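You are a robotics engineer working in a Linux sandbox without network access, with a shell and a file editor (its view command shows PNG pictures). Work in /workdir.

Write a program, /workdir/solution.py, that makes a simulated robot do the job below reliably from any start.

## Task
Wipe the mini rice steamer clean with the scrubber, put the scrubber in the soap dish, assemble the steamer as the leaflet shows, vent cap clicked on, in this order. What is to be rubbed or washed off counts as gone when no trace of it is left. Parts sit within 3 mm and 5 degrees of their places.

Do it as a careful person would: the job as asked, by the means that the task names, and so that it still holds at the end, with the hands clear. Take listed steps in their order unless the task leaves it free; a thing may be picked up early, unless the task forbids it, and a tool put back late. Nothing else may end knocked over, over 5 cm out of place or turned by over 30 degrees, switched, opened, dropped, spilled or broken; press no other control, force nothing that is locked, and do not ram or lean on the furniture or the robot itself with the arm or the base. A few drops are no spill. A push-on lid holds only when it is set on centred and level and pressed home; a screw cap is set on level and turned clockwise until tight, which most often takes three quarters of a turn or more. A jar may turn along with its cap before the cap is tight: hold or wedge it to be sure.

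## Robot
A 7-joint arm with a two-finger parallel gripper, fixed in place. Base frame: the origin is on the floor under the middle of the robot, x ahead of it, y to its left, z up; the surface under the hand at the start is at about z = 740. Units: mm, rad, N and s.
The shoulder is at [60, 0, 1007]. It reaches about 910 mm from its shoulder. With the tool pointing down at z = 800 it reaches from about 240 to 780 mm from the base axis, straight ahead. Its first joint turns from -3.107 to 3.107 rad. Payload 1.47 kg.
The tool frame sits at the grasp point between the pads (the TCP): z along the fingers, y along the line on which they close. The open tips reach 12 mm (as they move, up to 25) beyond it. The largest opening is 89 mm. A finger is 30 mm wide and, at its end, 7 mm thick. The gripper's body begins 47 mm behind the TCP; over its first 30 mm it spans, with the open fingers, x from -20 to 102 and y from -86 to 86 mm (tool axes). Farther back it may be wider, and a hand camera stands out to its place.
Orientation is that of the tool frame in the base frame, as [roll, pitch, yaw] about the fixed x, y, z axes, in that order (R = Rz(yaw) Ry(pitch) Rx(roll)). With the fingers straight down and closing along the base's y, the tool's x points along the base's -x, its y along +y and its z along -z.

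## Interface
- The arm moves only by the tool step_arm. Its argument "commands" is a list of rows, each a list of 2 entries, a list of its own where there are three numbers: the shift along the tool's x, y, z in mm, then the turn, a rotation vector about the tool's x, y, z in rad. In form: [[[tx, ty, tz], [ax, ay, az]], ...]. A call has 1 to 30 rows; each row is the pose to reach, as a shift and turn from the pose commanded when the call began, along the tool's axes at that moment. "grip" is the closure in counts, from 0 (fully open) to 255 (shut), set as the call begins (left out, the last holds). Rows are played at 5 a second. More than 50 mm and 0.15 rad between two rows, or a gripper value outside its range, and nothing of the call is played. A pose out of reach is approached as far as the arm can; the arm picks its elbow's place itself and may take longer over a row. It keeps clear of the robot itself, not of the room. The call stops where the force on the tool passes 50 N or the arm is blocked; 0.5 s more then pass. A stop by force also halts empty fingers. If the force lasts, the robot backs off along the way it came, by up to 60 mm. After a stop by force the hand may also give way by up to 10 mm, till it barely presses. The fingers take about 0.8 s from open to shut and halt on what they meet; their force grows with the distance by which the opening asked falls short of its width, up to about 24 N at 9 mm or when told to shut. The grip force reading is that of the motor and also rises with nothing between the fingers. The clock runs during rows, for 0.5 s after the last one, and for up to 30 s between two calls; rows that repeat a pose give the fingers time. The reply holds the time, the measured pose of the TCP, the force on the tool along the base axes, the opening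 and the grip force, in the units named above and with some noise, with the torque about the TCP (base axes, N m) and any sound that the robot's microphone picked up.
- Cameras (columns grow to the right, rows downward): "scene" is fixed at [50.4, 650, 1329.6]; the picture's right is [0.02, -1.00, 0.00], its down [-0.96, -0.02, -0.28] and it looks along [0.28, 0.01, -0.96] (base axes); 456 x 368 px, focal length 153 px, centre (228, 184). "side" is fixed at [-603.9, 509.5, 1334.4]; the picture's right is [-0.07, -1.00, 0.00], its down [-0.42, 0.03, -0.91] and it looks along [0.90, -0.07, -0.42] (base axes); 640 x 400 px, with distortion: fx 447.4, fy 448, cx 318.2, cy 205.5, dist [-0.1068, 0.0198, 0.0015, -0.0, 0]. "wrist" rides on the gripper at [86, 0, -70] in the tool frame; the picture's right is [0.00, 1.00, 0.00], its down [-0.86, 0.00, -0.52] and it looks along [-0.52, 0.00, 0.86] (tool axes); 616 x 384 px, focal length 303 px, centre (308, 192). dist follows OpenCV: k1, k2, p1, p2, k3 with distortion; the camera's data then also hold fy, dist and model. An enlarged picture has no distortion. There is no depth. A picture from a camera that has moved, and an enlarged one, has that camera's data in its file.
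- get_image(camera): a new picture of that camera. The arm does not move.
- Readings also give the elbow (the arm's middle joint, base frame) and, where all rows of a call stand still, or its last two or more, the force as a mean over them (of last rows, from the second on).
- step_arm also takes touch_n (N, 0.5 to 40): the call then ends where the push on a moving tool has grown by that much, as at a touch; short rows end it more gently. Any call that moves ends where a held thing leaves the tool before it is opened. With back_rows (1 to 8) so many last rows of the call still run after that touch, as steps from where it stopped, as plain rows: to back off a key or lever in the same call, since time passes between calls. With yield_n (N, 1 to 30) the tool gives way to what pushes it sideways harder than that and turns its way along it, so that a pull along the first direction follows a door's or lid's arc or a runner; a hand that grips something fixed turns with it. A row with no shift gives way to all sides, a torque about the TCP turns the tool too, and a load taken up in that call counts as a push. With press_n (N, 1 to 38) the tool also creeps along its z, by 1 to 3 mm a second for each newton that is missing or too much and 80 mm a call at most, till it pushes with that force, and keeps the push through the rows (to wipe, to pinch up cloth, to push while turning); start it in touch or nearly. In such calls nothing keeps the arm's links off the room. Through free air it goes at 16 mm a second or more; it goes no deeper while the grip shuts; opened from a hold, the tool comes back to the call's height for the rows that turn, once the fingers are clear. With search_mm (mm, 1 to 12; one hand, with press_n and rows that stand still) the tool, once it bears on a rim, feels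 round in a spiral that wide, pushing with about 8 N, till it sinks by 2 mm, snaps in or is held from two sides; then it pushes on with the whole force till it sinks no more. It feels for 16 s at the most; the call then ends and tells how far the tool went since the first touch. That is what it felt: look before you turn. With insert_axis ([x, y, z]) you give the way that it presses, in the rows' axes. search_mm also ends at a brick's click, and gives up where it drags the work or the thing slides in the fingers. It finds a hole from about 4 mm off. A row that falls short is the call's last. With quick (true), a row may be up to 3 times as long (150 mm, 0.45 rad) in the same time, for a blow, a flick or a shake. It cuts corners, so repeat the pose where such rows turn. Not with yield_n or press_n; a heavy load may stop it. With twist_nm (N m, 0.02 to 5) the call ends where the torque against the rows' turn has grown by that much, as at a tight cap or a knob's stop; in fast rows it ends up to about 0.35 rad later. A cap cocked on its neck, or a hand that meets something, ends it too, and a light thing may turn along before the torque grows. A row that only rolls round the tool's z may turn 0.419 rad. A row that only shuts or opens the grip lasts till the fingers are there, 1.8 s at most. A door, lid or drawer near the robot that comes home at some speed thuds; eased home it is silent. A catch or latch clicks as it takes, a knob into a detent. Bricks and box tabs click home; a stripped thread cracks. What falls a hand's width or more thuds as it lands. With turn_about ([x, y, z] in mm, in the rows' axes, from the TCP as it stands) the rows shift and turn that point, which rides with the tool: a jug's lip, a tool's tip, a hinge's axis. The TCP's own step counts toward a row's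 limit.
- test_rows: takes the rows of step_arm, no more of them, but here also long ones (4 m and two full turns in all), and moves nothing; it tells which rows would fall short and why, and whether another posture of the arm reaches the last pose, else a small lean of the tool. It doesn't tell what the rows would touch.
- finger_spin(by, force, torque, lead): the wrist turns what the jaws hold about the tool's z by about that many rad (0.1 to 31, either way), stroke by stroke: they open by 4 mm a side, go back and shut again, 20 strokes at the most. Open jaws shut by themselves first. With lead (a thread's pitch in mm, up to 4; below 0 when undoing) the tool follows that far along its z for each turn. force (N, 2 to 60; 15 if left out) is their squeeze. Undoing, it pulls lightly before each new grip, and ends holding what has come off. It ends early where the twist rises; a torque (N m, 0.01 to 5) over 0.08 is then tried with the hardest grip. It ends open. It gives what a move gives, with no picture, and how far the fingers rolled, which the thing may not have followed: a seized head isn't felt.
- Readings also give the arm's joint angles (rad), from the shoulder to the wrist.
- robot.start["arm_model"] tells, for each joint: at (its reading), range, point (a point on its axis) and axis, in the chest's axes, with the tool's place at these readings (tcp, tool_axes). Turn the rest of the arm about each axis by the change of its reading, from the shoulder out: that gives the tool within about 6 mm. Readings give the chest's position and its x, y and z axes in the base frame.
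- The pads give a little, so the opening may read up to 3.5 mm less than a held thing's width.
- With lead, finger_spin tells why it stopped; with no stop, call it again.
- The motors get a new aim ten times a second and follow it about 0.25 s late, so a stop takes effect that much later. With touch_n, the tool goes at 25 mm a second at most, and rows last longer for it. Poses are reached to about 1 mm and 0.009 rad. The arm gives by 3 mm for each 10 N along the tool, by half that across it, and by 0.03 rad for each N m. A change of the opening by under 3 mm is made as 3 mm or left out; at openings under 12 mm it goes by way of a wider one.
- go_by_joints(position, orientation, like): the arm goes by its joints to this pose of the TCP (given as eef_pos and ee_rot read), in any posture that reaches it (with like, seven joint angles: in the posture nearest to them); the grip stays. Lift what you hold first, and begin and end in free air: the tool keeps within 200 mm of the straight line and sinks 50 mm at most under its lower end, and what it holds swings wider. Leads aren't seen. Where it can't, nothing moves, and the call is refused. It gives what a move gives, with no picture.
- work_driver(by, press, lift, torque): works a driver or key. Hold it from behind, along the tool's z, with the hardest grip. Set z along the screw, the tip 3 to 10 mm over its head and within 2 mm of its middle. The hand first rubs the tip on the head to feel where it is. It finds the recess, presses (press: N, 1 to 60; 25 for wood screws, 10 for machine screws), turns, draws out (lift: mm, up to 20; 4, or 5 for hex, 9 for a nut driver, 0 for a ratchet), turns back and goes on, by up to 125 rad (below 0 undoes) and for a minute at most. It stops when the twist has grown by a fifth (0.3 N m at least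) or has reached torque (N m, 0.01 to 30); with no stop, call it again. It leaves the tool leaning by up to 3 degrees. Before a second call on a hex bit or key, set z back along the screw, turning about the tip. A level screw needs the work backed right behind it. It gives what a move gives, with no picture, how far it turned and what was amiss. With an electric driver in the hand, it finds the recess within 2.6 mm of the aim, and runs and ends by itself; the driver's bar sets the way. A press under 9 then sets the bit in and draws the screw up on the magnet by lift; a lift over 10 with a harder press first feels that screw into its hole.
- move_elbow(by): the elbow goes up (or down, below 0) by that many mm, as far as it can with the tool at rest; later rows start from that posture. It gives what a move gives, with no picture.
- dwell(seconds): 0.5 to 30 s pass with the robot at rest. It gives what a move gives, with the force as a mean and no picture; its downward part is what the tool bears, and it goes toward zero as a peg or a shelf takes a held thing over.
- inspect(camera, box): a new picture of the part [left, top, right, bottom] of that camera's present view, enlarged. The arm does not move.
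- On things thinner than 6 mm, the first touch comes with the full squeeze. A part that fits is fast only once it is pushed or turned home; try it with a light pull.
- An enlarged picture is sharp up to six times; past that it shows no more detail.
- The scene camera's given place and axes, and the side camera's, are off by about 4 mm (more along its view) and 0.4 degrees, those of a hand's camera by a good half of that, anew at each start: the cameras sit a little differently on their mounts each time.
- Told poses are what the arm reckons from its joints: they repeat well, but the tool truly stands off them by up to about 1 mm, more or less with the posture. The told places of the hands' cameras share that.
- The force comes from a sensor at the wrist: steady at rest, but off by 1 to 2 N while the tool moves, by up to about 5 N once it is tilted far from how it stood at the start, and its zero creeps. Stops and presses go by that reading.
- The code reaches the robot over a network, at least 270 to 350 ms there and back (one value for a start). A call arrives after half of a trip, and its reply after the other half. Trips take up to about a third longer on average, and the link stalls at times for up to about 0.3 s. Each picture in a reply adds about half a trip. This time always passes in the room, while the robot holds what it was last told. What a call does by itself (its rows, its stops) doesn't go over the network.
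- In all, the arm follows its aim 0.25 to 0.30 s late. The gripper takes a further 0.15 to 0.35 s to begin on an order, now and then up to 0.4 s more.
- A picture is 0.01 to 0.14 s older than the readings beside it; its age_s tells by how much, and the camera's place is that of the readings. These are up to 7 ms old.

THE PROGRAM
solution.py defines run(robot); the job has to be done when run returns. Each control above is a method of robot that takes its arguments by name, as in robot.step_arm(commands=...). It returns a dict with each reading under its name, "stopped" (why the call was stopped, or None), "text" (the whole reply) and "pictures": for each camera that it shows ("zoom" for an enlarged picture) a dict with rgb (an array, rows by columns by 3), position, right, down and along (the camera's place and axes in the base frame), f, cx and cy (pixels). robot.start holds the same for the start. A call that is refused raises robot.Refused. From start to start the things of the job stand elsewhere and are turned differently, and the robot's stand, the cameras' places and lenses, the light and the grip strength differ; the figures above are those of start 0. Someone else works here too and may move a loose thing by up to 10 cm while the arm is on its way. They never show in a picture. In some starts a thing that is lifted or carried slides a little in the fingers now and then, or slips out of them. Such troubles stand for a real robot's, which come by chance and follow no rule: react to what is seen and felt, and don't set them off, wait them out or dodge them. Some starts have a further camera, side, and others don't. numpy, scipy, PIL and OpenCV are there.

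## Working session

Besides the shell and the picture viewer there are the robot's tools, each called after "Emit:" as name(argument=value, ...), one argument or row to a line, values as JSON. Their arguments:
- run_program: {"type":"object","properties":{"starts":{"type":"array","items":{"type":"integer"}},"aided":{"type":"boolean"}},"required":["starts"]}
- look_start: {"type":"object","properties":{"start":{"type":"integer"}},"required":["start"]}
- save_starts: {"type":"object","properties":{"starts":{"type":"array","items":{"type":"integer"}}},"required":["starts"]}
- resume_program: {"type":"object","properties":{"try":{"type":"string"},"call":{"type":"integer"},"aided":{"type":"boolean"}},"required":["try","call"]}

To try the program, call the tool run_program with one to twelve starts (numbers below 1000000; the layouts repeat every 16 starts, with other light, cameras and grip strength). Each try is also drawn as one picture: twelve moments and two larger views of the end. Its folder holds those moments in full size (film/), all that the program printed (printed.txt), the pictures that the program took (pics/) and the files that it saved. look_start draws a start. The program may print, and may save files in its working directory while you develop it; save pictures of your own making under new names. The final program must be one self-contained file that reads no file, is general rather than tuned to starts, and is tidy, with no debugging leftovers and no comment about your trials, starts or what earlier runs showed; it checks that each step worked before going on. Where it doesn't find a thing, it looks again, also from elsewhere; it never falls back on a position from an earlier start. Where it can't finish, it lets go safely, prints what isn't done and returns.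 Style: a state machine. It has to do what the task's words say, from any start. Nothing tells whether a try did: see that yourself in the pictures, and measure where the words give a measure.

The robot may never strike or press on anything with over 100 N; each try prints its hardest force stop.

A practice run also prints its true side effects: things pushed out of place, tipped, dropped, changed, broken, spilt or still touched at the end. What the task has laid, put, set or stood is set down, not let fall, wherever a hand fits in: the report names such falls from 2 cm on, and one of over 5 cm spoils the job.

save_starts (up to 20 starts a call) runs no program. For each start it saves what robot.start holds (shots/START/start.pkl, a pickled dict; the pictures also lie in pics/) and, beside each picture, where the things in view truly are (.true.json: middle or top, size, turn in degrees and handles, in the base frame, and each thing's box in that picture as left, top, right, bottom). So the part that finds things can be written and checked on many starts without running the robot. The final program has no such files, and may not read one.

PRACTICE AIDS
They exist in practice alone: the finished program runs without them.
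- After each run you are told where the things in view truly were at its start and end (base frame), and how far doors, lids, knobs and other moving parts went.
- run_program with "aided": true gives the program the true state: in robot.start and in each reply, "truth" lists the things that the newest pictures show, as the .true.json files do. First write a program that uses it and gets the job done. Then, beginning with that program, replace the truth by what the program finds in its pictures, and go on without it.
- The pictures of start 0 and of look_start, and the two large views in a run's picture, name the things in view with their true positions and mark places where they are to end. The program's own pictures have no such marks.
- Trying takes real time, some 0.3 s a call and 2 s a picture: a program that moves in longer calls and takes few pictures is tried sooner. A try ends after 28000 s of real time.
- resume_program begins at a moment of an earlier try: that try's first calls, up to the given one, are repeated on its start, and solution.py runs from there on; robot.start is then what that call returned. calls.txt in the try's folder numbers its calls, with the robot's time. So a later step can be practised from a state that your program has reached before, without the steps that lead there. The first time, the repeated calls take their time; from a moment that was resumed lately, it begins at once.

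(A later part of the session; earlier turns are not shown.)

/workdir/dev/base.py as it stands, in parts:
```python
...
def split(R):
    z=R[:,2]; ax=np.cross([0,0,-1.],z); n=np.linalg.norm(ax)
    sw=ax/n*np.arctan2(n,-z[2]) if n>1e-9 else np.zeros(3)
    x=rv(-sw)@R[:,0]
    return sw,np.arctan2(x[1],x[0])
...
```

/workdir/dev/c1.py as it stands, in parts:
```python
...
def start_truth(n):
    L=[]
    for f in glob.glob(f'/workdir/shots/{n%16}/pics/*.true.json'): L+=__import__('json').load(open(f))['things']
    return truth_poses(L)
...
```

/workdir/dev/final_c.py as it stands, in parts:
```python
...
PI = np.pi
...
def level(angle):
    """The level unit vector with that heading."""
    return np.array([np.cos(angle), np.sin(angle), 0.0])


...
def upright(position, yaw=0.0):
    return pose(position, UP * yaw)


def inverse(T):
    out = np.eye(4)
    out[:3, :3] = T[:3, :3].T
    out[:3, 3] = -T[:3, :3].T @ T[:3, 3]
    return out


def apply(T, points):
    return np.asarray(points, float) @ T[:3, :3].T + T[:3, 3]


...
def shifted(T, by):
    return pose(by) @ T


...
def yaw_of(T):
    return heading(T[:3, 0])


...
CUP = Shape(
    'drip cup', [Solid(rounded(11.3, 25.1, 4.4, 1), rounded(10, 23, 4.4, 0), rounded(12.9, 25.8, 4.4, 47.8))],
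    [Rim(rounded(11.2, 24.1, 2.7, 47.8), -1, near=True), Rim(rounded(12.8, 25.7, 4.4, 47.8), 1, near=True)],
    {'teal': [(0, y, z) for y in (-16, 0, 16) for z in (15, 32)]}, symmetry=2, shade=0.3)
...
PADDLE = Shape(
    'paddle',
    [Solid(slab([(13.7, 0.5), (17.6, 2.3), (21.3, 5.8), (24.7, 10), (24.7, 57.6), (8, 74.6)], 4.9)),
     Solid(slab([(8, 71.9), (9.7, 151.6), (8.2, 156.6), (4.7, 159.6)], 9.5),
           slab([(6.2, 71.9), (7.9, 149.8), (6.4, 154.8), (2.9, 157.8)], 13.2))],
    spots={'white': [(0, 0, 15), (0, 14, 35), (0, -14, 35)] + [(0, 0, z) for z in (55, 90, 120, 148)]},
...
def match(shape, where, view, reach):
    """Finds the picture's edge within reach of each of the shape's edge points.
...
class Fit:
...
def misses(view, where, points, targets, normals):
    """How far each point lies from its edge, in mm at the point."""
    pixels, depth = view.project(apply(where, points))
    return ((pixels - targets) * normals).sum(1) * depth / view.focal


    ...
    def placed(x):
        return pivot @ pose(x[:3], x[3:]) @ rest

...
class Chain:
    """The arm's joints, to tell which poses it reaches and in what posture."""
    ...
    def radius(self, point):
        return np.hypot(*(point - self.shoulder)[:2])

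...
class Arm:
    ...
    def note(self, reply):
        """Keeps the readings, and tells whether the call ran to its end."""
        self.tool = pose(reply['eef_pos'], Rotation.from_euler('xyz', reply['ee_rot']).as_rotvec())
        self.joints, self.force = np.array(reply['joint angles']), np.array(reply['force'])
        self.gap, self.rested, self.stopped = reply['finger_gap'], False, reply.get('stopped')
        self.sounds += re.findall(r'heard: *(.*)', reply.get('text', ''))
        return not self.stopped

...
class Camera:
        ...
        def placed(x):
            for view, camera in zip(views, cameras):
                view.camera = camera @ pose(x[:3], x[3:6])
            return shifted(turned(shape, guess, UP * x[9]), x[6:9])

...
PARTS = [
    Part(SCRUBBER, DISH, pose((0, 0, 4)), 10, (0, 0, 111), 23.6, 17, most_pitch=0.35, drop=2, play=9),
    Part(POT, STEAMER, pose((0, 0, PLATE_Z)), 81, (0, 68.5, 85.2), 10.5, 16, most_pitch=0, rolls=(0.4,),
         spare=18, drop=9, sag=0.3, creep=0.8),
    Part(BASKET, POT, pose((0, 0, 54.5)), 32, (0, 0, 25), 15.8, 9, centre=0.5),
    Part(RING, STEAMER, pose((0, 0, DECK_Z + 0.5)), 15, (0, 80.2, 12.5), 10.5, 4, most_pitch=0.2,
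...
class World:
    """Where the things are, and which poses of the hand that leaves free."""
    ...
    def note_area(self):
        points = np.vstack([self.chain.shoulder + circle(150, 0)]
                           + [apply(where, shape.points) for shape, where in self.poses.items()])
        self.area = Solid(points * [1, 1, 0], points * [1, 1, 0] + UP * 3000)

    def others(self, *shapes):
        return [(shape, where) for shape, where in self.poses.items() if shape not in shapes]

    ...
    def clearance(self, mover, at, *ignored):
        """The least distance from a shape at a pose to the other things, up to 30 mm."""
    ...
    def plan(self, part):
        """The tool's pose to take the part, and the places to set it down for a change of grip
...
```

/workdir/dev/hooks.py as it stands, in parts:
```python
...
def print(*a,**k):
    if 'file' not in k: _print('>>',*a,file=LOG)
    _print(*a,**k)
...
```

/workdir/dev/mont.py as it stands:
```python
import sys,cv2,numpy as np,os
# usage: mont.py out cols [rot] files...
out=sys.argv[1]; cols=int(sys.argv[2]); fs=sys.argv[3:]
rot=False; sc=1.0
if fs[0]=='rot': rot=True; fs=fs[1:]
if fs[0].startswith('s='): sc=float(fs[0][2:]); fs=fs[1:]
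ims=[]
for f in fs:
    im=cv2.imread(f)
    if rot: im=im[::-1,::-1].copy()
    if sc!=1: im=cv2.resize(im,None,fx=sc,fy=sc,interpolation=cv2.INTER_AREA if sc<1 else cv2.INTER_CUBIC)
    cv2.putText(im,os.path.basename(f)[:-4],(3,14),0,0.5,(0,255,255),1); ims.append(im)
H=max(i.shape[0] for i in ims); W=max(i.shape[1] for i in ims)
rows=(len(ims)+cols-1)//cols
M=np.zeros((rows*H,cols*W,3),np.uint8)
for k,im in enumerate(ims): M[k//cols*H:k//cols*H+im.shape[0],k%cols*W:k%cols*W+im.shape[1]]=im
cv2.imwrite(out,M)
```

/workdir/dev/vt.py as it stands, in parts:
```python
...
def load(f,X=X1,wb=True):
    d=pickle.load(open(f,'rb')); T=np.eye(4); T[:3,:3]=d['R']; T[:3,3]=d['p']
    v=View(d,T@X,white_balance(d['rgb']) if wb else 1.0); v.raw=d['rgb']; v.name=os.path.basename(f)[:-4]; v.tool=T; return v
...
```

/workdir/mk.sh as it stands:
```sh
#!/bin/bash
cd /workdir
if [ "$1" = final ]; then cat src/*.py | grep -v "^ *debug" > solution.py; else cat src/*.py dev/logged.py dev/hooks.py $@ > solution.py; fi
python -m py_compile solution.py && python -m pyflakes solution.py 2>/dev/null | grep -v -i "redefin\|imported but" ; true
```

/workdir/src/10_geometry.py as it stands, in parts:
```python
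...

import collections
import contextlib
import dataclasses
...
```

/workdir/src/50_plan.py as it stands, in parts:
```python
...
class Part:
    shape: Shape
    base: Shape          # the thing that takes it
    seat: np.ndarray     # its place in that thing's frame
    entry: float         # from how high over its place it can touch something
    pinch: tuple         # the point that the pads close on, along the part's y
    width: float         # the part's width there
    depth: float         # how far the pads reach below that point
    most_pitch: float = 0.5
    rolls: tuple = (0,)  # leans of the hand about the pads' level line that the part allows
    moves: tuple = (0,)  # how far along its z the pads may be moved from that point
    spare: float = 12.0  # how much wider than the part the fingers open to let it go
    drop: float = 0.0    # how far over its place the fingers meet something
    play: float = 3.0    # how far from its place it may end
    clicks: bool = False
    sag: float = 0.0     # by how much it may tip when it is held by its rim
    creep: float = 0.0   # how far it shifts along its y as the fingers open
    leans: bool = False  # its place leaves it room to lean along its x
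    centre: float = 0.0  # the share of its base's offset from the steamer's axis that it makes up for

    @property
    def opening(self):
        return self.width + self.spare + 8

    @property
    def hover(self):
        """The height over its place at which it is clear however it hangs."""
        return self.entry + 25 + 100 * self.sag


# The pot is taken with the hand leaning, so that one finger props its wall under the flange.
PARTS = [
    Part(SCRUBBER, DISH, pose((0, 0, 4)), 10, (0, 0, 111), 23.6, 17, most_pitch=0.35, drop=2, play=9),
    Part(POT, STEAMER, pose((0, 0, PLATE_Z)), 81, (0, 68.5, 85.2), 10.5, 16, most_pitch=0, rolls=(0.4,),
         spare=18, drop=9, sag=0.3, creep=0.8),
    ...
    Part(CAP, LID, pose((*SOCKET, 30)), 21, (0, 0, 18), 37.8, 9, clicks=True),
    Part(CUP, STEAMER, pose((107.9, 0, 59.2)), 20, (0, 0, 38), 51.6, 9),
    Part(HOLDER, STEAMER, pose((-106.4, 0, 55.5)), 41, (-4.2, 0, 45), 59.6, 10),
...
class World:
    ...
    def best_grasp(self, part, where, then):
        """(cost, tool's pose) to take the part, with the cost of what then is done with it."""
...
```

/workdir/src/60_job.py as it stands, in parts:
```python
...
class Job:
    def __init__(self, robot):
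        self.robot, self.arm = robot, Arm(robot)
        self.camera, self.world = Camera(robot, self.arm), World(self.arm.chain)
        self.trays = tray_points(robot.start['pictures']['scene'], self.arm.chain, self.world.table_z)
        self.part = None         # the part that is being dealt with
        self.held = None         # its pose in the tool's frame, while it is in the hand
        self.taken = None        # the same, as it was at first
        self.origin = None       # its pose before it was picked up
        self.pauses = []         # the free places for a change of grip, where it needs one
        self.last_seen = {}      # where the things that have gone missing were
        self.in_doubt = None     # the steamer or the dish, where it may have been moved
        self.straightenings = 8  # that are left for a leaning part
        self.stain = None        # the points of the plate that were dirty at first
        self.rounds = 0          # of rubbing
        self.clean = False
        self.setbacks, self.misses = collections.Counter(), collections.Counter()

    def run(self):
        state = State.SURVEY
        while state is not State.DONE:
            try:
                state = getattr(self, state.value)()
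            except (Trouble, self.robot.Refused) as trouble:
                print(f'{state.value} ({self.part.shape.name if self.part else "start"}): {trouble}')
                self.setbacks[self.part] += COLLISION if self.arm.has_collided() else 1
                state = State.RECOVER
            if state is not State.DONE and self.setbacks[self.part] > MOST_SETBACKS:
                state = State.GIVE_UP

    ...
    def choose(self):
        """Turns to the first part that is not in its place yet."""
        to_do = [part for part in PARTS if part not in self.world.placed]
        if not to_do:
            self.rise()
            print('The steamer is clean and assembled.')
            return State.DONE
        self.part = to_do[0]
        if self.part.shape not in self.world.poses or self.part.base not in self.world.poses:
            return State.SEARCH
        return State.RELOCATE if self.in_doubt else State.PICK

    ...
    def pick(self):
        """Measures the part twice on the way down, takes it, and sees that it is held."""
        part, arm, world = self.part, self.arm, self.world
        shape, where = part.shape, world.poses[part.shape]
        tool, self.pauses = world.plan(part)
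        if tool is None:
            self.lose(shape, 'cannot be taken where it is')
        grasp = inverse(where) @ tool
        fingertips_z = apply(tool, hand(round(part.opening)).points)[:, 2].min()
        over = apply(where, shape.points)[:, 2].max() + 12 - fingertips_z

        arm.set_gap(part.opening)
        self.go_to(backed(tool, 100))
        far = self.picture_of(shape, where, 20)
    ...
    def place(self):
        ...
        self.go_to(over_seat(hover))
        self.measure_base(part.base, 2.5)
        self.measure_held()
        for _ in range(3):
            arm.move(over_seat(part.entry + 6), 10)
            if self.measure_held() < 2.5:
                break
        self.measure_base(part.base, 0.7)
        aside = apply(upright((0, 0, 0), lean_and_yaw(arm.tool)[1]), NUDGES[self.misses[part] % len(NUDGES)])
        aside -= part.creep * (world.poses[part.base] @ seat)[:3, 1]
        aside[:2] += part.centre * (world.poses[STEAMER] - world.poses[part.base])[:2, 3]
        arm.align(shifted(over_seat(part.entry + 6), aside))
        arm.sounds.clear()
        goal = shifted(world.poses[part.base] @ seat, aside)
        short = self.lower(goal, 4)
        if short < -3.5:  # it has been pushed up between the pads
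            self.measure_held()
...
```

```bash
cd /workdir; sed -n 133,240p src/50_plan.py; ls runs/047_start17047/film; ls runs/047_start17047/pics | tail -8; head -50 dev/p4.py
```

```text
    def cost(self, tool, gap, lift, *ignored):
        """How awkward it is to come down by lift to a pose. Infinite where it can't be done."""
        gripper = hand(round(gap))
        points = apply(tool, gripper.points)
        beyond = self.area.distances(points).max()
        if lean_of(tool) > 1.0 or beyond > 150 or points[:, 2].min() < self.table_z + 0.5:
            return np.inf
        high = self.chain.posture(raised(tool, lift), 0.04)
        low = high if high is None else self.chain.posture(tool, 0.04)
        if low is None:
            return np.inf
        room = min(self.clearance(gripper, backed(tool, by), *ignored) for by in (0, 20, 45))
        arm_room = self.forearm_room(low)
        if room < 1 or arm_room < 15:
            return np.inf
        return (4 * lean_of(tool) ** 2 + 0.05 * low[6] ** 2
                + 3 * max(0, 1 - room / 15) ** 2 + 3 * max(0, 1 - arm_room / 70) ** 2
                + 2 * sum(distance(tool, T) < 15 and angle_between(tool, T) < 0.3 for T in self.shunned)
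                + 5 * max(0, 0.9 - high[3]) + 4 * max(0, 0.3 - low[5]) + max(0, beyond / 50 - 1) ** 2)

    def grasps(self, part, where):
        """The tool's poses that would take the part at that pose, the most upright first."""
        found, tip = [], pose(turn=tipping(where))
        where = inverse(tip) @ where
        turns = np.arange(24) * PI / 12 if part.shape.symmetry == 0 else [0]
        for turn, move in itertools.product(turns, part.moves):
            frame = where @ upright(UP * move, turn)
            point = apply(frame, part.pinch)
            depth = min(part.depth, point[2] - apply(where, part.shape.points)[:, 2].min() - 1)
            for side in (1, -1) if part.shape.symmetry or part.pinch[1] else (1,):
                yaw = heading(frame[:3, 1]) + side * PI / 2
                found += [(move / 20, tip @ grasp_pose(point, yaw, pitch, side * roll, depth, part.width))
                          for pitch in (0, 0.17, -0.17, 0.33, -0.33, 0.47, 0.7, 0.85, 0.98)
                          for roll in part.rolls if abs(pitch) <= part.most_pitch]
        return sorted(found, key=lambda grasp: grasp[0] + 4 * lean_of(grasp[1]) ** 2)

    def seats(self, part):
        """The poses of the part in its place, in the frame of its base."""
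        count = part.shape.symmetry or 24
        return [part.seat @ upright((0, 0, 0), 2 * PI * k / count) for k in range(count)]

    def best_seat(self, part, held):
        """(cost, seat) for a part that has the pose held in the tool's frame."""
        options = []
        for seat in self.seats(part):
            goal = self.poses[part.base] @ seat
            tool = raised(goal, part.drop + 4) @ inverse(held)
            cost = self.cost(tool, part.width + 10, part.entry + 8 - part.drop, part.shape)
            outward = (goal - self.poses[STEAMER])[:3, 3] * [1, 1, 0]
            if np.linalg.norm(outward) > 80 and outward @ tool[:3, 0] < 0:
                cost += 2  # the camera would be over the lid, and not see the place
            options.append((cost, seat))
        return cheapest(options)

    def best_grasp(self, part, where, then):
        """(cost, tool's pose) to take the part, with the cost of what then is done with it."""
        best, later = (np.inf, None), {}
        for extra, tool in self.grasps(part, where):
            if extra + 4 * lean_of(tool) ** 2 >= best[0]:
                break
            held = inverse(tool) @ where
            key = tuple(held[:3, 2 if part.shape.symmetry == 0 else 0:].round(2).flat)
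            cost = extra + later.get(key, 0)
            if cost < best[0]:
                cost += self.cost(tool, part.opening, 100, part.shape)
            if cost < best[0] and key not in later:
                later[key] = then(part, held)[0]
                cost += later[key]
            best = cheapest([best, (cost, tool)])
        return best

    def pauses(self, part):
        """(cost, pose) for free places from which the part could be taken to its own."""
        shape, options = part.shape, []
        foot = np.linalg.norm(apply(shape.rest, shape.points)[:, :2], axis=1).max()
        for other, point in self.vacated.items():
            for yaw in np.arange(12) * PI / 6 if other.radius > 0.88 * foot else []:
                where = upright(point, yaw) @ shape.rest
                if self.clearance(shape, where, shape) > 15:
                    options.append((self.best_grasp(part, where, self.best_seat)[0], where))
        return sorted(options, key=lambda option: option[0])

    def best_pause(self, part, held, pauses):
        """(cost, pose) of the best of those places for a part that is held in that way."""
        best = (np.inf, None)
        for cost, where in pauses:
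            if cost < best[0]:
                cost += self.cost(raised(where, 6) @ inverse(held), part.opening, 60, part.shape)
                best = cheapest([best, (cost, where)])
        return best

    def plan(self, part):
        """The tool's pose to take the part, and the places to set it down for a change of grip
        where its own is hard to reach without one."""
        where = self.poses[part.shape]
        cost, tool = self.best_grasp(part, where, self.best_seat)
        pauses = [option for option in self.pauses(part) if option[0] < cost - 2] if cost > 8 else []
        if pauses:
            _, other = self.best_grasp(part, where, functools.partial(self.best_pause, pauses=pauses))
            if other is not None:
                return other, pauses
        return tool, []


00_0s.png
01_34s.png
02_87s.png
03_110s.png
04_150s.png
05_196s.png
06_260s.png
07_323s.png
08_402s.png
09_502s.png
10_697s.png
11_830s.png
385_wrist.json
385_wrist.png
390_wrist.json
390_wrist.png
394_wrist.json
394_wrist.png
398_wrist.json
398_wrist.png
exec(open('/workdir/dev/c1.py').read())
def why(self,tool,gap,lift,*ignored):
    gripper = hand(round(gap)); points = apply(tool, gripper.points); beyond = self.area.distances(points).max()
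    high = self.chain.posture(raised(tool, lift), 0.04); low=self.chain.posture(tool, 0.04); raw=self.chain.posture(tool,-9)
    room = min(self.clearance(gripper, backed(tool, by), *ignored) for by in (0, 20, 45))
    return 'lean %.2f beyond %.0f hi %s lo %s q %s room %.0f arm %s cost %.1f'%(lean_of(tool),beyond,high is not None,low is not None,None if raw is None else raw.round(2),room,None if raw is None else round(self.forearm_room(raw)),self.cost(tool,gap,lift,*ignored))
for seed in map(int,sys.argv[1:]):
    rng=np.random.default_rng(seed); n=seed%16
    ch=Chain(pickle.load(open(f'/workdir/shots/{n}/start.pkl','rb'))); W=World(ch); W.poses=start_truth(n); out=[]; t0=time.time()
    sh=np.zeros(3); dy=0
    if seed>=100:
        sh=np.r_[rng.uniform(-35,35,2),0]
        for s in list(W.poses): W.poses[s]=shifted(W.poses[s],sh)
        dy=rng.integers(4)*PI/2+rng.uniform(-.2,.2)
        W.poses[STEAMER]=turned(STEAMER,W.poses[STEAMER],dy)
        for s in (CUP,DISH,CAP):
            for k in range(50):
                T=shifted(turned(s,W.poses[s],rng.uniform(-PI,PI)*bool(s.symmetry)),np.r_[rng.uniform(-70,70,2),0])
                if W.clearance(s,T,s)>25 and ch.radius(T[:3,3])>205: W.poses[s]=T; break
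        for s in (LID,HOLDER,PADDLE): W.poses[s]=turned(s,W.poses[s],rng.uniform(-.15,.15))
    W.note_area()
    for p in PARTS:
        wh=W.poses[p.shape]; txt=''
        if p.shape is not PADDLE: W.vacated[p.shape]=wh[:3,3]
        for k in range(4):
            T,PS=W.plan(p)
            if not PS: break
            txt+='[pause l%d]'%np.degrees(lean_of(T)); W.poses[p.shape]=wh=W.best_pause(p,inverse(T)@wh,PS)[1]
        if T is None:
            print({k.name:v[:3,3].round().tolist() for k,v in W.poses.items()},np.degrees(yaw_of(wh)))
            for ex,tool in W.grasps(p,wh): print('pick',why(W,tool,p.opening,100,p.shape),'seat %.1f'%W.best_seat(p,inverse(tool)@wh)[0])
        if T is None or PS: out.append(p.shape.name+txt+' FAIL r%d'%ch.radius(wh[:3,3])); G=W.poses[p.base]@p.seat
        else:
            H=inverse(T)@wh; c2,seat=W.best_seat(p,H); G=W.poses[p.base]@seat; c=W.cost(T,p.opening,100,p.shape)
            if txt or c+c2>4: out.append('%s%s %.1f/%.1f l%d z%d'%(p.shape.name[-6:],txt,c,c2,np.degrees(lean_of(T)),inverse(H)[2,3]))
        W.poses[p.shape]=G; W.placed.append(p)
    tools = [tool_pose(apply(G, UP * 150), yaw_of(G) + side * PI / 2) for side in (1, -1)]
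    for t in tools: print(why(W,t,40,50,PADDLE))
    print(seed,n,sh[:2].round(),'dy%d'%np.degrees(dy),'; '.join(out),'str %.1f'%min(W.cost(t,40,50,PADDLE) for t in tools),'%.0fs'%(time.time()-t0),flush=True)
```

```bash
cd /workdir; rm -f v/a.png; python dev/mont.py v/a.png 2 $(ls runs/047_start17047/pics/*.png | tail -2); grep -n "" runs/047_start17047/calls.txt | sed -n 290,330p | cut -d: -f2 | tr '\n' ';'
```

```text
290 526.3 s get_image;291 542.0 s step_arm;292 543.6 s step_arm;293 544.9 s move_elbow;294 547.0 s step_arm;295 548.3 s dwell;296 548.6 s get_image;297 563.2 s step_arm;298 564.8 s step_arm;299 565.9 s step_arm;300 567.1 s dwell;301 567.4 s get_image;302 581.8 s step_arm;303 583.4 s step_arm;304 584.8 s dwell;305 585.0 s get_image;306 601.0 s step_arm;307 602.6 s step_arm;308 604.0 s dwell;309 604.3 s get_image;310 621.1 s step_arm;311 622.7 s step_arm;312 624.0 s dwell;313 624.3 s get_image;314 641.0 s step_arm;315 642.6 s step_arm;316 643.9 s dwell;317 644.2 s get_image;318 660.6 s step_arm;319 662.2 s step_arm;320 663.5 s dwell;321 663.8 s get_image;322 678.8 s step_arm;323 680.4 s step_arm;324 681.7 s dwell;325 682.0 s get_image;326 697.1 s step_arm;327 698.7 s step_arm;328 700.0 s dwell;329 700.3 s get_image;330 715.6 s step_arm;
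```

View /workdir/v/a.png

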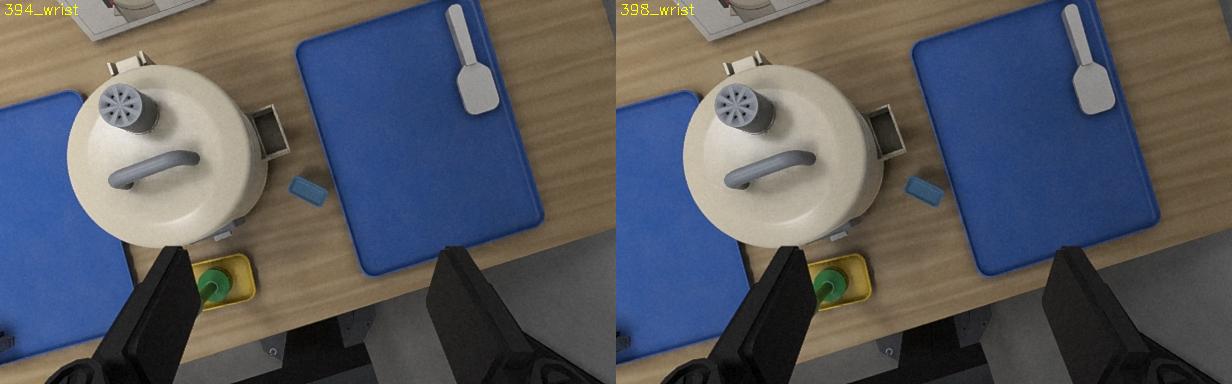

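```bash
cd /workdir; cat dev/c1.py | head -40; python - <<'E'
import glob,re,numpy as np
seen=set()
for f in sorted(glob.glob('runs/0*_start*/log.txt')):
    L=open(f).read().split('\n'); s=f.split('start')[1].split('/')[0]
    for i,l in enumerate(L):
        m=re.match(r'>> pick \((.*)\): the .* (is no longer where it was|is not between)',l)
        if m and (s,m[1]) not in seen:
            w=m[1].split()[-1]; seen.add((s,m[1]))
            P=[]
            for x in L:
                q=re.match(r'FIT \d+_(pick|look_for|find_tipped)\w*_'+w+r' .* T \[(.*?)\] y(\S+) t(\S+)',x)
                if q and (q[2],q[3],q[4]) not in P: P.append((q[2],q[3],q[4]))
            print(f[5:-8],int(s)%16,m[1],m[2][:9],P[:3])
E
```

```text
exec(open('/workdir/dev/vt.py').read())
NAMES={'scrubber':SCRUBBER,'mini rice steamer':STEAMER,'wand dish':DISH,'mini steamer pot':POT,'steam basket':BASKET,'sealing ring':RING,'mini steamer lid':LID,'steam valve':VALVE,'drip cup':CUP,'paddle holder':HOLDER,'mini rice paddle':PADDLE,'vent cap':CAP}
def truth_poses(L):
    out={}
    for t in L:
        s=NAMES.get(t['name'])
        if s is None: continue
        y=np.radians(t['yaw']); c=np.array(t.get('centre',t.get('top')),float); c[2]=t['foot_top_z'][0]-(.4 if t['foot_top_z'][0]>742 else 0) if 'foot_top_z' in t else 740
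        if s is PADDLE: y-=np.radians(38.4)
        T=upright(c,y)
        if s is STEAMER: T=T@pose((-3,-1.5,0))
        if s is PADDLE: T=T@s.rest
        if s is LID: T=T@pose((0,-6.6,0))
        out[s]=T
    return out
def start_truth(n):
    L=[]
    for f in glob.glob(f'/workdir/shots/{n%16}/pics/*.true.json'): L+=__import__('json').load(open(f))['things']
    return truth_poses(L)
RUNS={int(d.split('start')[1]):d for d in sorted(glob.glob('/workdir/runs/00[789]_*')) if os.path.exists(d+'/survey2.pkl')}
def surveys(n):
    vs=[load(f,X0) for f in sorted(glob.glob(RUNS[n]+'/survey*.pkl'))]
    for v in vs: v.screens=[(hand(89,False),v.tool)]
    return vs
015_start1 1 basket is no lon [('330.0, -294.0, 761.0', '90.0', '0'), ('324.0, -259.0, 761.0', '88.0', '0')]
015_start3 3 drip cup is no lon [('400.0, 228.0, 764.0', '-140.0', '0'), ('442.0, 268.0, 764.0', '-140.0', '0')]
016_start7 7 sealing ring is no lon [('548.0, -254.0, 752.0', '90.0', '0'), ('520.0, -245.0, 752.0', '90.0', '0'), ('522.0, -246.0, 752.0', '89.0', '0')]
018_start0 0 vent cap is no lon [('508.0, 238.0, 757.0', '134.0', '0'), ('437.0, 204.0, 757.0', '135.0', '0')]
018_start7 7 basket is no lon [('367.0, -349.0, 761.0', '90.0', '0'), ('396.0, -357.0, 761.0', '92.0', '0')]
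020_start18 2 basket is no lon [('374.0, -355.0, 761.0', '90.0', '0'), ('365.0, -326.0, 761.0', '88.0', '0')]
020_start27 11 sealing ring is no lon [('566.0, 271.0, 752.0', '135.0', '0'), ('544.0, 224.0, 752.0', '135.0', '0')]
020_start27 11 paddle holder is no lon [('-51.0, 573.0, 771.0', '30.0', '0')]
021_start20 4 pot is no lon [('131.0, 510.0, 787.0', '131.0', '0'), ('107.0, 529.0, 787.0', '131.0', '0')]
021_start24 8 basket is no lon [('514.0, 82.0, 761.0', '133.0', '0'), ('535.0, 104.0, 761.0', '133.0', '0')]
021_start25 9 paddle is no lon [('734.0, 157.0, 750.0', '82.0', '90'), ('571.0, 68.0, 750.0', '128.0', '90'), ('620.0, 104.0, 750.0', '132.0', '90')]
025_start41 9 valve is no lon [('74.0, 634.0, 754.0', '133.0', '0')]
025_start42 10 pot is no lon [('78.0, 509.0, 787.0', '135.0', '0'), ('56.0, 530.0, 787.0', '134.0', '0')]
025_start48 0 sealing ring is no lon [('619.0, 320.0, 752.0', '-46.0', '0'), ('606.0, 292.0, 752.0', '-46.0', '0')]
032_start53 5 vent cap is no lon [('350.0, -333.0, 757.0', '-126.0', '0')]
032_start53 5 paddle is no lon [('505.0, -503.0, 750.0', '36.0', '90'), ('499.0, -426.0, 750.0', '17.0', '90'), ('618.0, -543.0, 751.0', '-3.0', '92')]
034_start11 11 drip cup is no lon [('298.0, 226.0, 764.0', '-142.0', '0'), ('340.0, 303.0, 764.0', '-142.0', '0')]
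034_start44 12 valve is no lon [('74.0, 623.0, 754.0', '134.0', '0')]
037_start65 1 paddle holder is no lon [('289.0, 461.0, 771.0', '-20.0', '0')]
038_start69 5 pot is no lon [('307.0, 149.0, 787.0', '91.0', '0'), ('305.0, 189.0, 787.0', '90.0', '0')]
038_start69 5 paddle holder is no lon [('260.0, 285.0, 771.0', '-14.0', '0')]
038_start75 11 pot is no lon [('78.0, 509.0, 787.0', '135.0', '0'), ('69.0, 538.0, 787.0', '134.0', '0')]
038_start79 15 pot is no lon [('184.0, 403.0, 787.0', '135.0', '0'), ('174.0, 432.0, 787.0', '135.0', '0')]
038_start80 0 sealing ring is no lon [('619.0, 320.0, 752.0', '-46.0', '0'), ('621.0, 296.0, 752.0', '-47.0', '0')]
044_start101 5 vent cap is no lon [('350.0, -333.0, 757.0', '-126.0', '0'), ('319.0, -408.0, 757.0', '-126.0', '0')]
044_start111 15 pot is no lon [('184.0, 403.0, 787.0', '135.0', '0'), ('172.0, 431.0, 787.0', '135.0', '0')]
046_start15160 8 valve is no lon [('10.0, 654.0, 754.0', '127.0', '0'), ('36.0, 591.0, 754.0', '125.0', '0')]
046_start33339 11 drip cup is no lon [('298.0, 226.0, 764.0', '-142.0', '0'), ('342.0, 269.0, 764.0', '-141.0', '0')]
046_start412007 7 valve is no lon [('444.0, 390.0, 754.0', '88.0', '0'), ('406.0, 315.0, 754.0', '81.0', '0')]
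046_start64646 6 pot is no lon [('315.0, 207.0, 787.0', '88.0', '0'), ('326.0, 255.0, 787.0', '90.0', '0')]
```

```bash
cd /workdir; cat dev/vt.py | head -12; python - <<'E'
import json,glob
for n in 0,7:
  for f in glob.glob(f'shots/{n}/pics/*.true.json'):
    for t in json.load(open(f))['things']:
        if 'tray' in t['name']: print(n,t)
E
cat > dev/mv.py <<'E'
exec(open('/workdir/dev/c1.py').read())
import json
def trays(n):
    out={}
    for f in glob.glob(f'/workdir/shots/{n}/pics/*.true.json'):
        for t in json.load(open(f))['things']:
            if 'tray' in t['name']: out[tuple(t['centre'])]=(upright(t['centre'],np.radians(t['yaw'])),np.array(t['size'][:2])/2)
    return list(out.values())
def support(TR,s,T):
    pts=apply(T,s.points); pts=pts[pts[:,2]<pts[:,2].min()+12]
    for k,(P,h) in enumerate(TR):
        d=(np.abs(apply(inverse(P),pts)[:,:2])-h).max(1)
        if d.max()<-6: return k
        if d.min()<3: return None
    return -1
N=int(sys.argv[1]); only=sys.argv[2].split(',')
for n in map(int,sys.argv[3:]):
    rng=np.random.default_rng(n)
    ch=Chain(pickle.load(open(f'/workdir/shots/{n}/start.pkl','rb'))); W=World(ch); W.poses=start_truth(n); TR=trays(n); W.note_area(); out=[]; t0=time.time()
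    for p in PARTS:
        wh=W.poses[p.shape]; s0=support(TR,p.shape,wh); res=[]
        if only==['all'] or p.shape.name.split()[-1] in only:
          for k in range(400):
            if len(res)>=N: break
            T=shifted(wh,level(rng.uniform(0,2*PI))*rng.uniform(25,100))
            if support(TR,p.shape,T)!=s0 or W.clearance(p.shape,T,p.shape)<8 or ch.radius(T[:3,3])<190: continue
            W.poses[p.shape]=T; r=W.plan(p); tool,PS=r[-2:]
            res.append('F' if tool is None else 'm' if len(r)==3 and r[0] is not p else 'p' if PS else '.')
            if tool is None:
                near=min(W.others(p.shape),key=lambda o:np.linalg.norm((o[1]-T)[:2,3])-o[0].radius)
                print('   FAIL',n,p.shape.name,T[:3,3].round(),'y%.0f'%np.degrees(yaw_of(T)),'r%.0f'%ch.radius(T[:3,3]),'clear %.0f'%W.clearance(p.shape,T,p.shape),near[0].name,'%.0f'%np.linalg.norm((near[1]-T)[:2,3]),flush=True)
          out.append(p.shape.name.split()[-1]+':'+''.join(res))
        if p.shape is not PADDLE: W.vacated[p.shape]=wh[:3,3]
        W.poses[p.shape]=W.poses[p.base]@p.seat; W.placed.append(p)
    print(n,len(TR),' '.join(out),'%.0fs'%(time.time()-t0),flush=True)
E
(OMP_NUM_THREADS=1 timeout 570 python dev/mv.py 8 all 0 1 2 3 4 5 6 7 > /tmp/c1.txt 2>&1 &  OMP_NUM_THREADS=1 timeout 570 python dev/mv.py 8 all 8 9 10 11 12 13 14 15 > /tmp/c2.txt 2>&1; wait); cat /tmp/c1.txt /tmp/c2.txt
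```

```text
import glob,pickle,os,time,sys
for f in sorted(glob.glob('/workdir/src/[1-9]*.py')): exec(compile(open(f).read(),f,'exec'))
np.set_printoptions(precision=2,suppress=True,linewidth=180)
X0=pose((85.7,0,-70.7),(0,-np.arcsin(.517),0))@pose(turn=(0,0,PI/2))
X1=X0@pose([0.99,-0.88,1.4],np.array([2.59,-3.85,-4.5])*1e-3)
def load(f,X=X1,wb=True):
    d=pickle.load(open(f,'rb')); T=np.eye(4); T[:3,:3]=d['R']; T[:3,3]=d['p']
    v=View(d,T@X,white_balance(d['rgb']) if wb else 1.0); v.raw=d['rgb']; v.name=os.path.basename(f)[:-4]; v.tool=T; return v
def overlay(v,items,txt=''):
    im=v.raw[...,::-1].copy()
    for shape,where in items:
        p,q,n,ok=match(shape,where,v,0.8)
7 {'name': 'dish tray', 'centre': [465.0, -294.0, 746.0], 'size': [280.0, 360.0, 12.0], 'yaw': -90.0, 'tilt': 0, 'foot_top_z': [740.0, 752.0], 'box': [146, 0, 371, 208]}
7 {'name': 'dish tray', 'centre': [465.0, -294.0, 746.0], 'size': [280.0, 360.0, 12.0], 'yaw': -90.0, 'tilt': 0, 'foot_top_z': [740.0, 752.0], 'box': [327, 175, 443, 236]}
7 {'name': 'dish tray', 'centre': [465.0, -294.0, 746.0], 'size': [280.0, 360.0, 12.0], 'yaw': -90.0, 'tilt': 0, 'foot_top_z': [740.0, 752.0], 'box': [254, 141, 333, 197]}
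   FAIL 0 scrubber [375. 716. 744.] y135 r782 clear 30 lid 171
0 0 scrubber:.F...... pot:........ basket:........ ring:........ lid:........ valve:........ cap:........ cup:........ holder:........ paddle:pppppppp 118s
1 0 scrubber:........ pot:........ basket:........ ring:........ lid:........ valve:........ cap:........ cup:........ holder:........ paddle:pppppp.p 105s
2 0 scrubber:........ pot:........ basket:........ ring:........ lid:........ valve:........ cap:........ cup:........ holder:........ paddle:pppppppp 109s
3 0 scrubber:........ pot:........ basket:........ ring:........ lid:........ valve:........ cap:........ cup:........ holder:........ paddle:pppppppp 104s
4 0 scrubber:........ pot:........ basket:........ ring:........ lid:........ valve:........ cap:........ cup:........ holder:........ paddle:pppppppp 108s
8 0 scrubber:........ pot:........ basket:........ ring:........ lid:........ valve:........ cap:........ cup:........ holder:........ paddle:pppppppp 111s
9 1 scrubber:........ pot:........ basket:........ ring:........ lid:........ valve:........ cap:........ cup:........ holder:........ paddle:pppppppp 109s
10 0 scrubber:........ pot:........ basket:........ ring:........ lid:........ valve:........ cap:........ cup:...p.... holder:........ paddle:pppppppp 121s
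11 0 scrubber:........ pot:........ basket:........ ring:........ lid:........ valve:........ cap:........ cup:........ holder:........ paddle:pppppppp 100s
12 0 scrubber:........ pot:........ basket:........ ring:........ lid:........ valve:........ cap:........ cup:........ holder:........ paddle:pppppppp 108s
```

```bash
cd /workdir; sed -i 's/TR=trays(n);/TR=[];/' dev/mv.py; (OMP_NUM_THREADS=1 timeout 570 python dev/mv.py 30 cup,cap,holder,valve 0 1 2 3 4 5 6 7 > /tmp/c1.txt 2>&1 &  OMP_NUM_THREADS=1 timeout 570 python dev/mv.py 30 cup,cap,holder,valve 8 9 10 11 12 13 14 15 > /tmp/c2.txt 2>&1; wait); cat /tmp/c1.txt /tmp/c2.txt
```

```text
0 0 valve:.............................. cap:.............................. cup:.............................. holder:................p............. 60s
   FAIL 1 drip cup [307.  12. 740.] y-147 r247 clear 14 soap dish 88
   FAIL 1 drip cup [338.  43. 740.] y-147 r282 clear 11 steamer 133
1 0 valve:.............................. cap:.............................. cup:.........F..................F. holder:....p.............p.....p..... 97s
2 0 valve:.............................. cap:.............................. cup:.............................. holder:.............................. 54s
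3 0 valve:.............................. cap:.............................. cup:.............................. holder:.............................. 54s
4 0 valve:.............................. cap:.............................. cup:.............................. holder:........................p..... 62s
   FAIL 5 drip cup [ 358. -180.  740.] y99 r348 clear 17 steamer 134
   FAIL 5 drip cup [ 362. -189.  740.] y99 r356 clear 21 steamer 138
5 0 valve:.............................. cap:.............................. cup:.............F.F.............. holder:.............................. 84s
6 0 valve:.............................. cap:.............................. cup:.............................. holder:...................p.......... 67s
   FAIL 7 drip cup [404. -97. 740.] y137 r358 clear 30 steamer 157
   FAIL 7 drip cup [374. -30. 740.] y137 r315 clear 9 steamer 146
   FAIL 7 drip cup [ 404. -100.  740.] y137 r358 clear 30 steamer 159
   FAIL 8 drip cup [404. 289. 744.] y-33 r450 clear 15 steamer 159
8 0 valve:.............................. cap:.............................. cup:..............F............... holder:.......p...............p...... 77s
9 0 valve:.............................. cap:.............................. cup:.............................. holder:.............................. 54s
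   FAIL 10 drip cup [308. 321. 740.] y135 r406 clear 15 steamer 133
10 0 valve:.............................. cap:.............................. cup:.F..............p............. holder:.......................p...... 81s
11 0 valve:.............................. cap:.............................. cup:.............................. holder:.p.......p.................... 64s
12 0 valve:.............................. cap:.............................. cup:.............................. holder:.............................. 53s
13 0 valve:.............................. cap:.............................. cup:.............................. holder:.............................. 54s
14 0 valve:.............................. cap:.............................. cup:.............................. holder:........p..................... 66s
15 0 valve:.............................. cap:.............................. cup:.............................. holder:.............................. 55s
```

```bash
cd /workdir; python - <<'E'
def edit(p,*pairs):
    s=open(p).read()
    for a,b in pairs:
        assert s.count(a)==1,a; s=s.replace(a,b)
    open(p,'w').write(s)
edit('src/50_plan.py',
('''    centre: float = 0.0  # the share of its base's offset from the steamer's axis that it makes up for
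''','''    centre: float = 0.0  # the share of its base's offset from the steamer's axis that it makes up for
    across: float = 0.0  # its width along its x, if it can be taken that way out of a tight spot
    turn: float = 0.0    # of the line on which the pads close, from the part's y
'''),
('''        return self.entry + 25 + 100 * self.sag

''','''        return self.entry + 25 + 100 * self.sag

    def grips(self):
        """The part as it is taken to its place, and as it can be taken otherwise."""
        return [self] + [dataclasses.replace(self, width=self.across, turn=PI / 2)] * bool(self.across)

'''),
("(0, 0, 38), 51.6, 9),","(0, 0, 38), 51.6, 9, across=25.4),"),
("if part.shape.symmetry == 0 else [0]\n","if part.shape.symmetry == 0 else [part.turn]\n"),
('''        """The tool's pose to take the part, and the places to set it down for a change of grip
        where its own is hard to reach without one."""''','''        """The grip and the tool's pose to take the part, and the places to set it down for a
        change of grip where its own is hard to reach without one."""'''),
('''        if pauses:
            _, other = self.best_grasp(part, where, functools.partial(self.best_pause, pauses=pauses))
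            if other is not None:
                return other, pauses
        return tool, []
''','''        for grip in part.grips() if pauses else []:
            _, other = self.best_grasp(grip, where, functools.partial(self.best_pause, pauses=pauses))
            if other is not None:
                return grip, other, pauses
        return part, tool, []
'''))
edit('src/60_job.py',
('''        self.setbacks, self.misses = collections.Counter(), collections.Counter()
''','''        self.setbacks = 0        # with this part
        self.misses = 0          # of its place
'''),
('''        self.part = to_do[0]
''','''        if self.part is None or self.part.shape is not to_do[0].shape:
            self.setbacks = self.misses = 0
        self.part = to_do[0]
'''),
('''        part, arm, world = self.part, self.arm, self.world
        shape, where = part.shape, world.poses[part.shape]
        tool, self.pauses = world.plan(part)
''','''        self.part, tool, self.pauses = self.world.plan(self.part)
        part, arm, world = self.part, self.arm, self.world
        shape, where = part.shape, world.poses[part.shape]
'''))
p='src/60_job.py'; s=open(p).read()
s=s.replace('self.setbacks[self.part]','self.setbacks').replace('self.misses[part]','self.misses'); open(p,'w').write(s)
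s=open('src/10_geometry.py').read().replace('import collections\n',''); open('src/10_geometry.py','w').write(s)
E
grep -n "collections\|setbacks\|misses\b" src/6*.py src/5*.py src/1*.py; grep -n "collections\|setbacks" dev/hooks.py dev/logged.py; sed -n 80,120p dev/hooks.py; cat dev/r3.py; cat runs/047_start17047/calls.txt | sed -n 268,296p | tr '\n' ';'
```

```text
src/60_job.py:26:COLLISION = 9         # counts as so many setbacks
src/60_job.py:91:        self.setbacks = 0        # with this part
src/60_job.py:92:        self.misses = 0          # of its place
src/60_job.py:101:                self.setbacks += COLLISION if self.arm.has_collided() else 1
src/60_job.py:103:            if state is not State.DONE and self.setbacks > MOST_SETBACKS:
src/60_job.py:293:        points = self.lookouts(self.setbacks)
src/60_job.py:309:            self.setbacks = self.misses = 0
src/60_job.py:319:        points += self.lookouts(self.setbacks + 1)
src/60_job.py:321:        if not self.look_for(wanted, points, tipped=self.setbacks > 1):
src/60_job.py:415:        if self.rounds >= 4 + self.setbacks:
src/60_job.py:455:        self.setbacks += 1
src/60_job.py:479:        aside = apply(upright((0, 0, 0), lean_and_yaw(arm.tool)[1]), NUDGES[self.misses % len(NUDGES)])
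src/60_job.py:493:            self.misses += 1
src/60_job.py:494:            self.in_doubt = None if self.misses % 4 else root_of(part.base)
    R=Logged(robot)
    if RESUME:
        JOB,name=_load(open(RESUME,'rb').read(),R,{}); R.n=int(os.path.basename(RESUME)[:-4])
        if PATCH: PATCH(JOB)
        JOB.survey=lambda: (JOB.__dict__.pop('survey'), State(name))[1]; JOB.run()
    else:
        JOB=Job(R); JOB.run()
def debug(*a): log('##',JOB.part.shape.name if JOB.part else '',*a)
RESUME='/workdir/runs/038_start70/st/318.pkl'
_LK=HOLDER.lookalike
def PATCH(J):
    J.arm.note(J.robot.start); J.world.poses[HOLDER]=J.world.poses[HOLDER]@HOLDER.lookalike; HOLDER.lookalike=None
_lg=Job.let_go
def _lg2(s):
    _lg(s); HOLDER.lookalike=_LK
Job.let_go=_lg2
268 489.6 s step_arm;269 491.6 s step_arm;270 492.6 s step_arm;271 494.8 s step_arm;272 495.9 s step_arm;273 498.0 s step_arm;274 500.4 s step_arm;275 501.6 s step_arm;276 504.3 s step_arm;277 505.3 s step_arm;278 507.8 s step_arm;279 509.6 s step_arm;280 510.9 s dwell;281 511.2 s inspect;282 512.8 s step_arm;283 514.1 s dwell;284 514.4 s inspect;285 516.8 s step_arm;286 519.5 s step_arm;287 521.9 s step_arm;288 524.7 s step_arm;289 526.0 s dwell;290 526.3 s get_image;291 542.0 s step_arm;292 543.6 s step_arm;293 544.9 s move_elbow;294 547.0 s step_arm;295 548.3 s dwell;296 548.6 s get_image;
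```

```bash
cd /workdir; sed -i 's/    def grips(self):\r//' src/50_plan.py; sed -i 's/def grips(self):/def variants(self):/; s/for grip in part.grips() if/for grip in part.variants() if/' src/50_plan.py; ./mk.sh; (OMP_NUM_THREADS=1 timeout 570 python dev/mv.py 60 cup 1 7 3 11 > /tmp/c1.txt 2>&1 &  OMP_NUM_THREADS=1 timeout 570 python dev/mv.py 60 cup 5 8 10 2 > /tmp/c2.txt 2>&1; wait); cat /tmp/c1.txt /tmp/c2.txt
```

```text
   FAIL 1 drip cup [345.  38. 740.] y-147 r288 clear 8 steamer 127
   FAIL 1 drip cup [338.  45. 740.] y-147 r282 clear 10 steamer 133
   FAIL 1 drip cup [338.  31. 740.] y-147 r279 clear 18 steamer 136
1 0 cup:F.......F.......F.......................................m... 70s
7 0 cup:...m....m...m.........m..m................m..p.......m..m... 141s
3 0 cup:...........................................m................ 28s
11 0 cup:............................................................ 14s
   FAIL 5 drip cup [ 309. -125.  740.] y99 r278 clear 16 steamer 147
5 0 cup:...............p..........F.....m............m.............. 72s
8 0 cup:............................................................ 16s
10 0 cup:.........................................m........m......... 40s
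2 0 cup:............................................................ 16s
```

Emit:
run_program(
  starts=[17047],
  aided=true,
)

```text
start 17047: the program ran to its end; ended at 767 s after 425 calls; force stops 0; side effects: none; picture: runs/048_start17047/film.png
truly, at the start (base frame, mm): scrubber middle [637.0, 195.0, 809.0], turned 88.0 degrees; mini rice steamer middle [514.0, 14.0, 812.0], turned -87.0 degrees; wand dish top [347.0, 52.0, 744.0], turned -94.0 degrees; mini steamer pot middle [406.0, 251.0, 787.0], turned 88.0 degrees; steam basket middle [367.0, -349.0, 761.0], turned 90.0 degrees; sealing ring middle [548.0, -254.0, 752.0], turned 90.0 degrees; mini steamer lid middle [579.0, 341.0, 776.0], turned 26.0 degrees; steam valve middle [444.0, 390.0, 754.0], turned 88.0 degrees; drip cup middle [352.0, -121.0, 764.0], turned 137.0 degrees; paddle holder middle [365.0, 389.0, 771.0], turned -17.0 degrees; mini rice paddle middle [548.0, -394.0, 750.0], turned 39.0 degrees; vent cap middle [395.0, -235.0, 757.0], turned 7.0 degrees; soap dish middle [347.0, 52.0, 747.0], turned -94.0 degrees
truly, at the end (base frame, mm): scrubber middle [347.0, 51.0, 809.0], turned 130.0 degrees; mini rice steamer middle [514.0, 14.0, 812.0], turned -87.0 degrees; wand dish top [347.0, 52.0, 744.0], turned -94.0 degrees; mini steamer pot middle [513.0, 17.0, 829.0], turned 2.0 degrees; steam basket middle [514.0, 17.0, 858.0], turned 138.0 degrees; sealing ring middle [513.0, 16.0, 870.0], turned 108.0 degrees; mini steamer lid middle [519.0, 16.0, 903.0], turned -87.0 degrees; steam valve middle [554.0, 18.0, 911.0], turned 48.0 degrees; drip cup middle [518.0, -91.0, 824.0], turned 93.0 degrees; paddle holder middle [508.0, 124.0, 823.0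], turned -87.0 degrees; mini rice paddle middle [507.0, 128.0, 880.0], turned -86.0 degrees; vent cap middle [554.0, 18.0, 914.0], turned 25.0 degrees; soap dish middle [347.0, 52.0, 747.0], turned -94.0 degrees; dish tray middle [503.0, 303.0, 746.0], turned -92.0 degrees; leaflet middle [842.0, -85.0, 873.0], turned -88.0 degrees
The steamer is clean and assembled.
```

```bash
cd /workdir; grep -n "^== .* \(drip cup\|vent cap\) call" runs/048_start17047/log.txt; N=$(grep "^== pick drip cup" runs/048_start17047/log.txt | head -1 | awk '{print $NF}'); cat > dev/r4.py <<E
RESUME='/workdir/runs/048_start17047/st/$N.pkl'
def PATCH(J):
    J.arm.note(J.robot.start); J.last_seen[CUP]=J.world.poses.pop(CUP)[:3,3]
E
cat dev/r4.py; ./mk.sh dev/r4.py; python - <<'E'
import pickle,pickletools
E
grep -n "^== " runs/048_start17047/log.txt | grep " $N$"
```

```text
366:== pick vent cap call 249
387:== place vent cap call 265
409:== push vent cap call 280
416:== choose vent cap call 286
417:== pick drip cup call 286
437:== place drip cup call 301
456:== check drip cup call 314
462:== choose drip cup call 317
RESUME='/workdir/runs/048_start17047/st/286.pkl'
def PATCH(J):
    J.arm.note(J.robot.start); J.last_seen[CUP]=J.world.poses.pop(CUP)[:3,3]
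416:== choose vent cap call 286
417:== pick drip cup call 286
```

Emit:
resume_program(
  try="047_start17047",
  call=290,
  aided=true,
)

```text
start 17047: the program ran to its end; ended at 858 s after 161 calls; force stops 0; side effects: none; picture: runs/049_start17047/film.png
truly, at the start (base frame, mm): scrubber middle [637.0, 195.0, 809.0], turned 88.0 degrees; mini rice steamer middle [514.0, 14.0, 812.0], turned -87.0 degrees; wand dish top [347.0, 52.0, 744.0], turned -94.0 degrees; mini steamer pot middle [406.0, 251.0, 787.0], turned 88.0 degrees; steam basket middle [367.0, -349.0, 761.0], turned 90.0 degrees; sealing ring middle [548.0, -254.0, 752.0], turned 90.0 degrees; mini steamer lid middle [579.0, 341.0, 776.0], turned 26.0 degrees; steam valve middle [444.0, 390.0, 754.0], turned 88.0 degrees; drip cup middle [352.0, -121.0, 764.0], turned 137.0 degrees; paddle holder middle [365.0, 389.0, 771.0], turned -17.0 degrees; mini rice paddle middle [548.0, -394.0, 750.0], turned 39.0 degrees; vent cap middle [395.0, -235.0, 757.0], turned 7.0 degrees; soap dish middle [347.0, 52.0, 747.0], turned -94.0 degrees
truly, at the end (base frame, mm): scrubber middle [347.0, 52.0, 809.0], turned 130.0 degrees; mini rice steamer middle [514.0, 14.0, 812.0], turned -87.0 degrees; wand dish top [347.0, 52.0, 744.0], turned -94.0 degrees; mini steamer pot middle [513.0, 17.0, 829.0], turned 3.0 degrees; steam basket middle [515.0, 18.0, 858.0], turned 138.0 degrees; sealing ring middle [513.0, 16.0, 870.0], turned 108.0 degrees; mini steamer lid middle [518.0, 17.0, 903.0], turned -87.0 degrees; steam valve middle [553.0, 18.0, 911.0], turned 48.0 degrees; drip cup middle [518.0, -91.0, 824.0], turned -87.0 degrees; paddle holder middle [508.0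, 123.0, 823.0], turned -86.0 degrees; mini rice paddle middle [507.0, 128.0, 880.0], turned -86.0 degrees; vent cap middle [553.0, 18.0, 915.0], turned 25.0 degrees; soap dish middle [347.0, 52.0, 747.0], turned -94.0 degrees; dish tray middle [503.0, 303.0, 746.0], turned -92.0 degrees; leaflet middle [842.0, -85.0, 873.0], turned -88.0 degrees
The steamer is clean and assembled.
```

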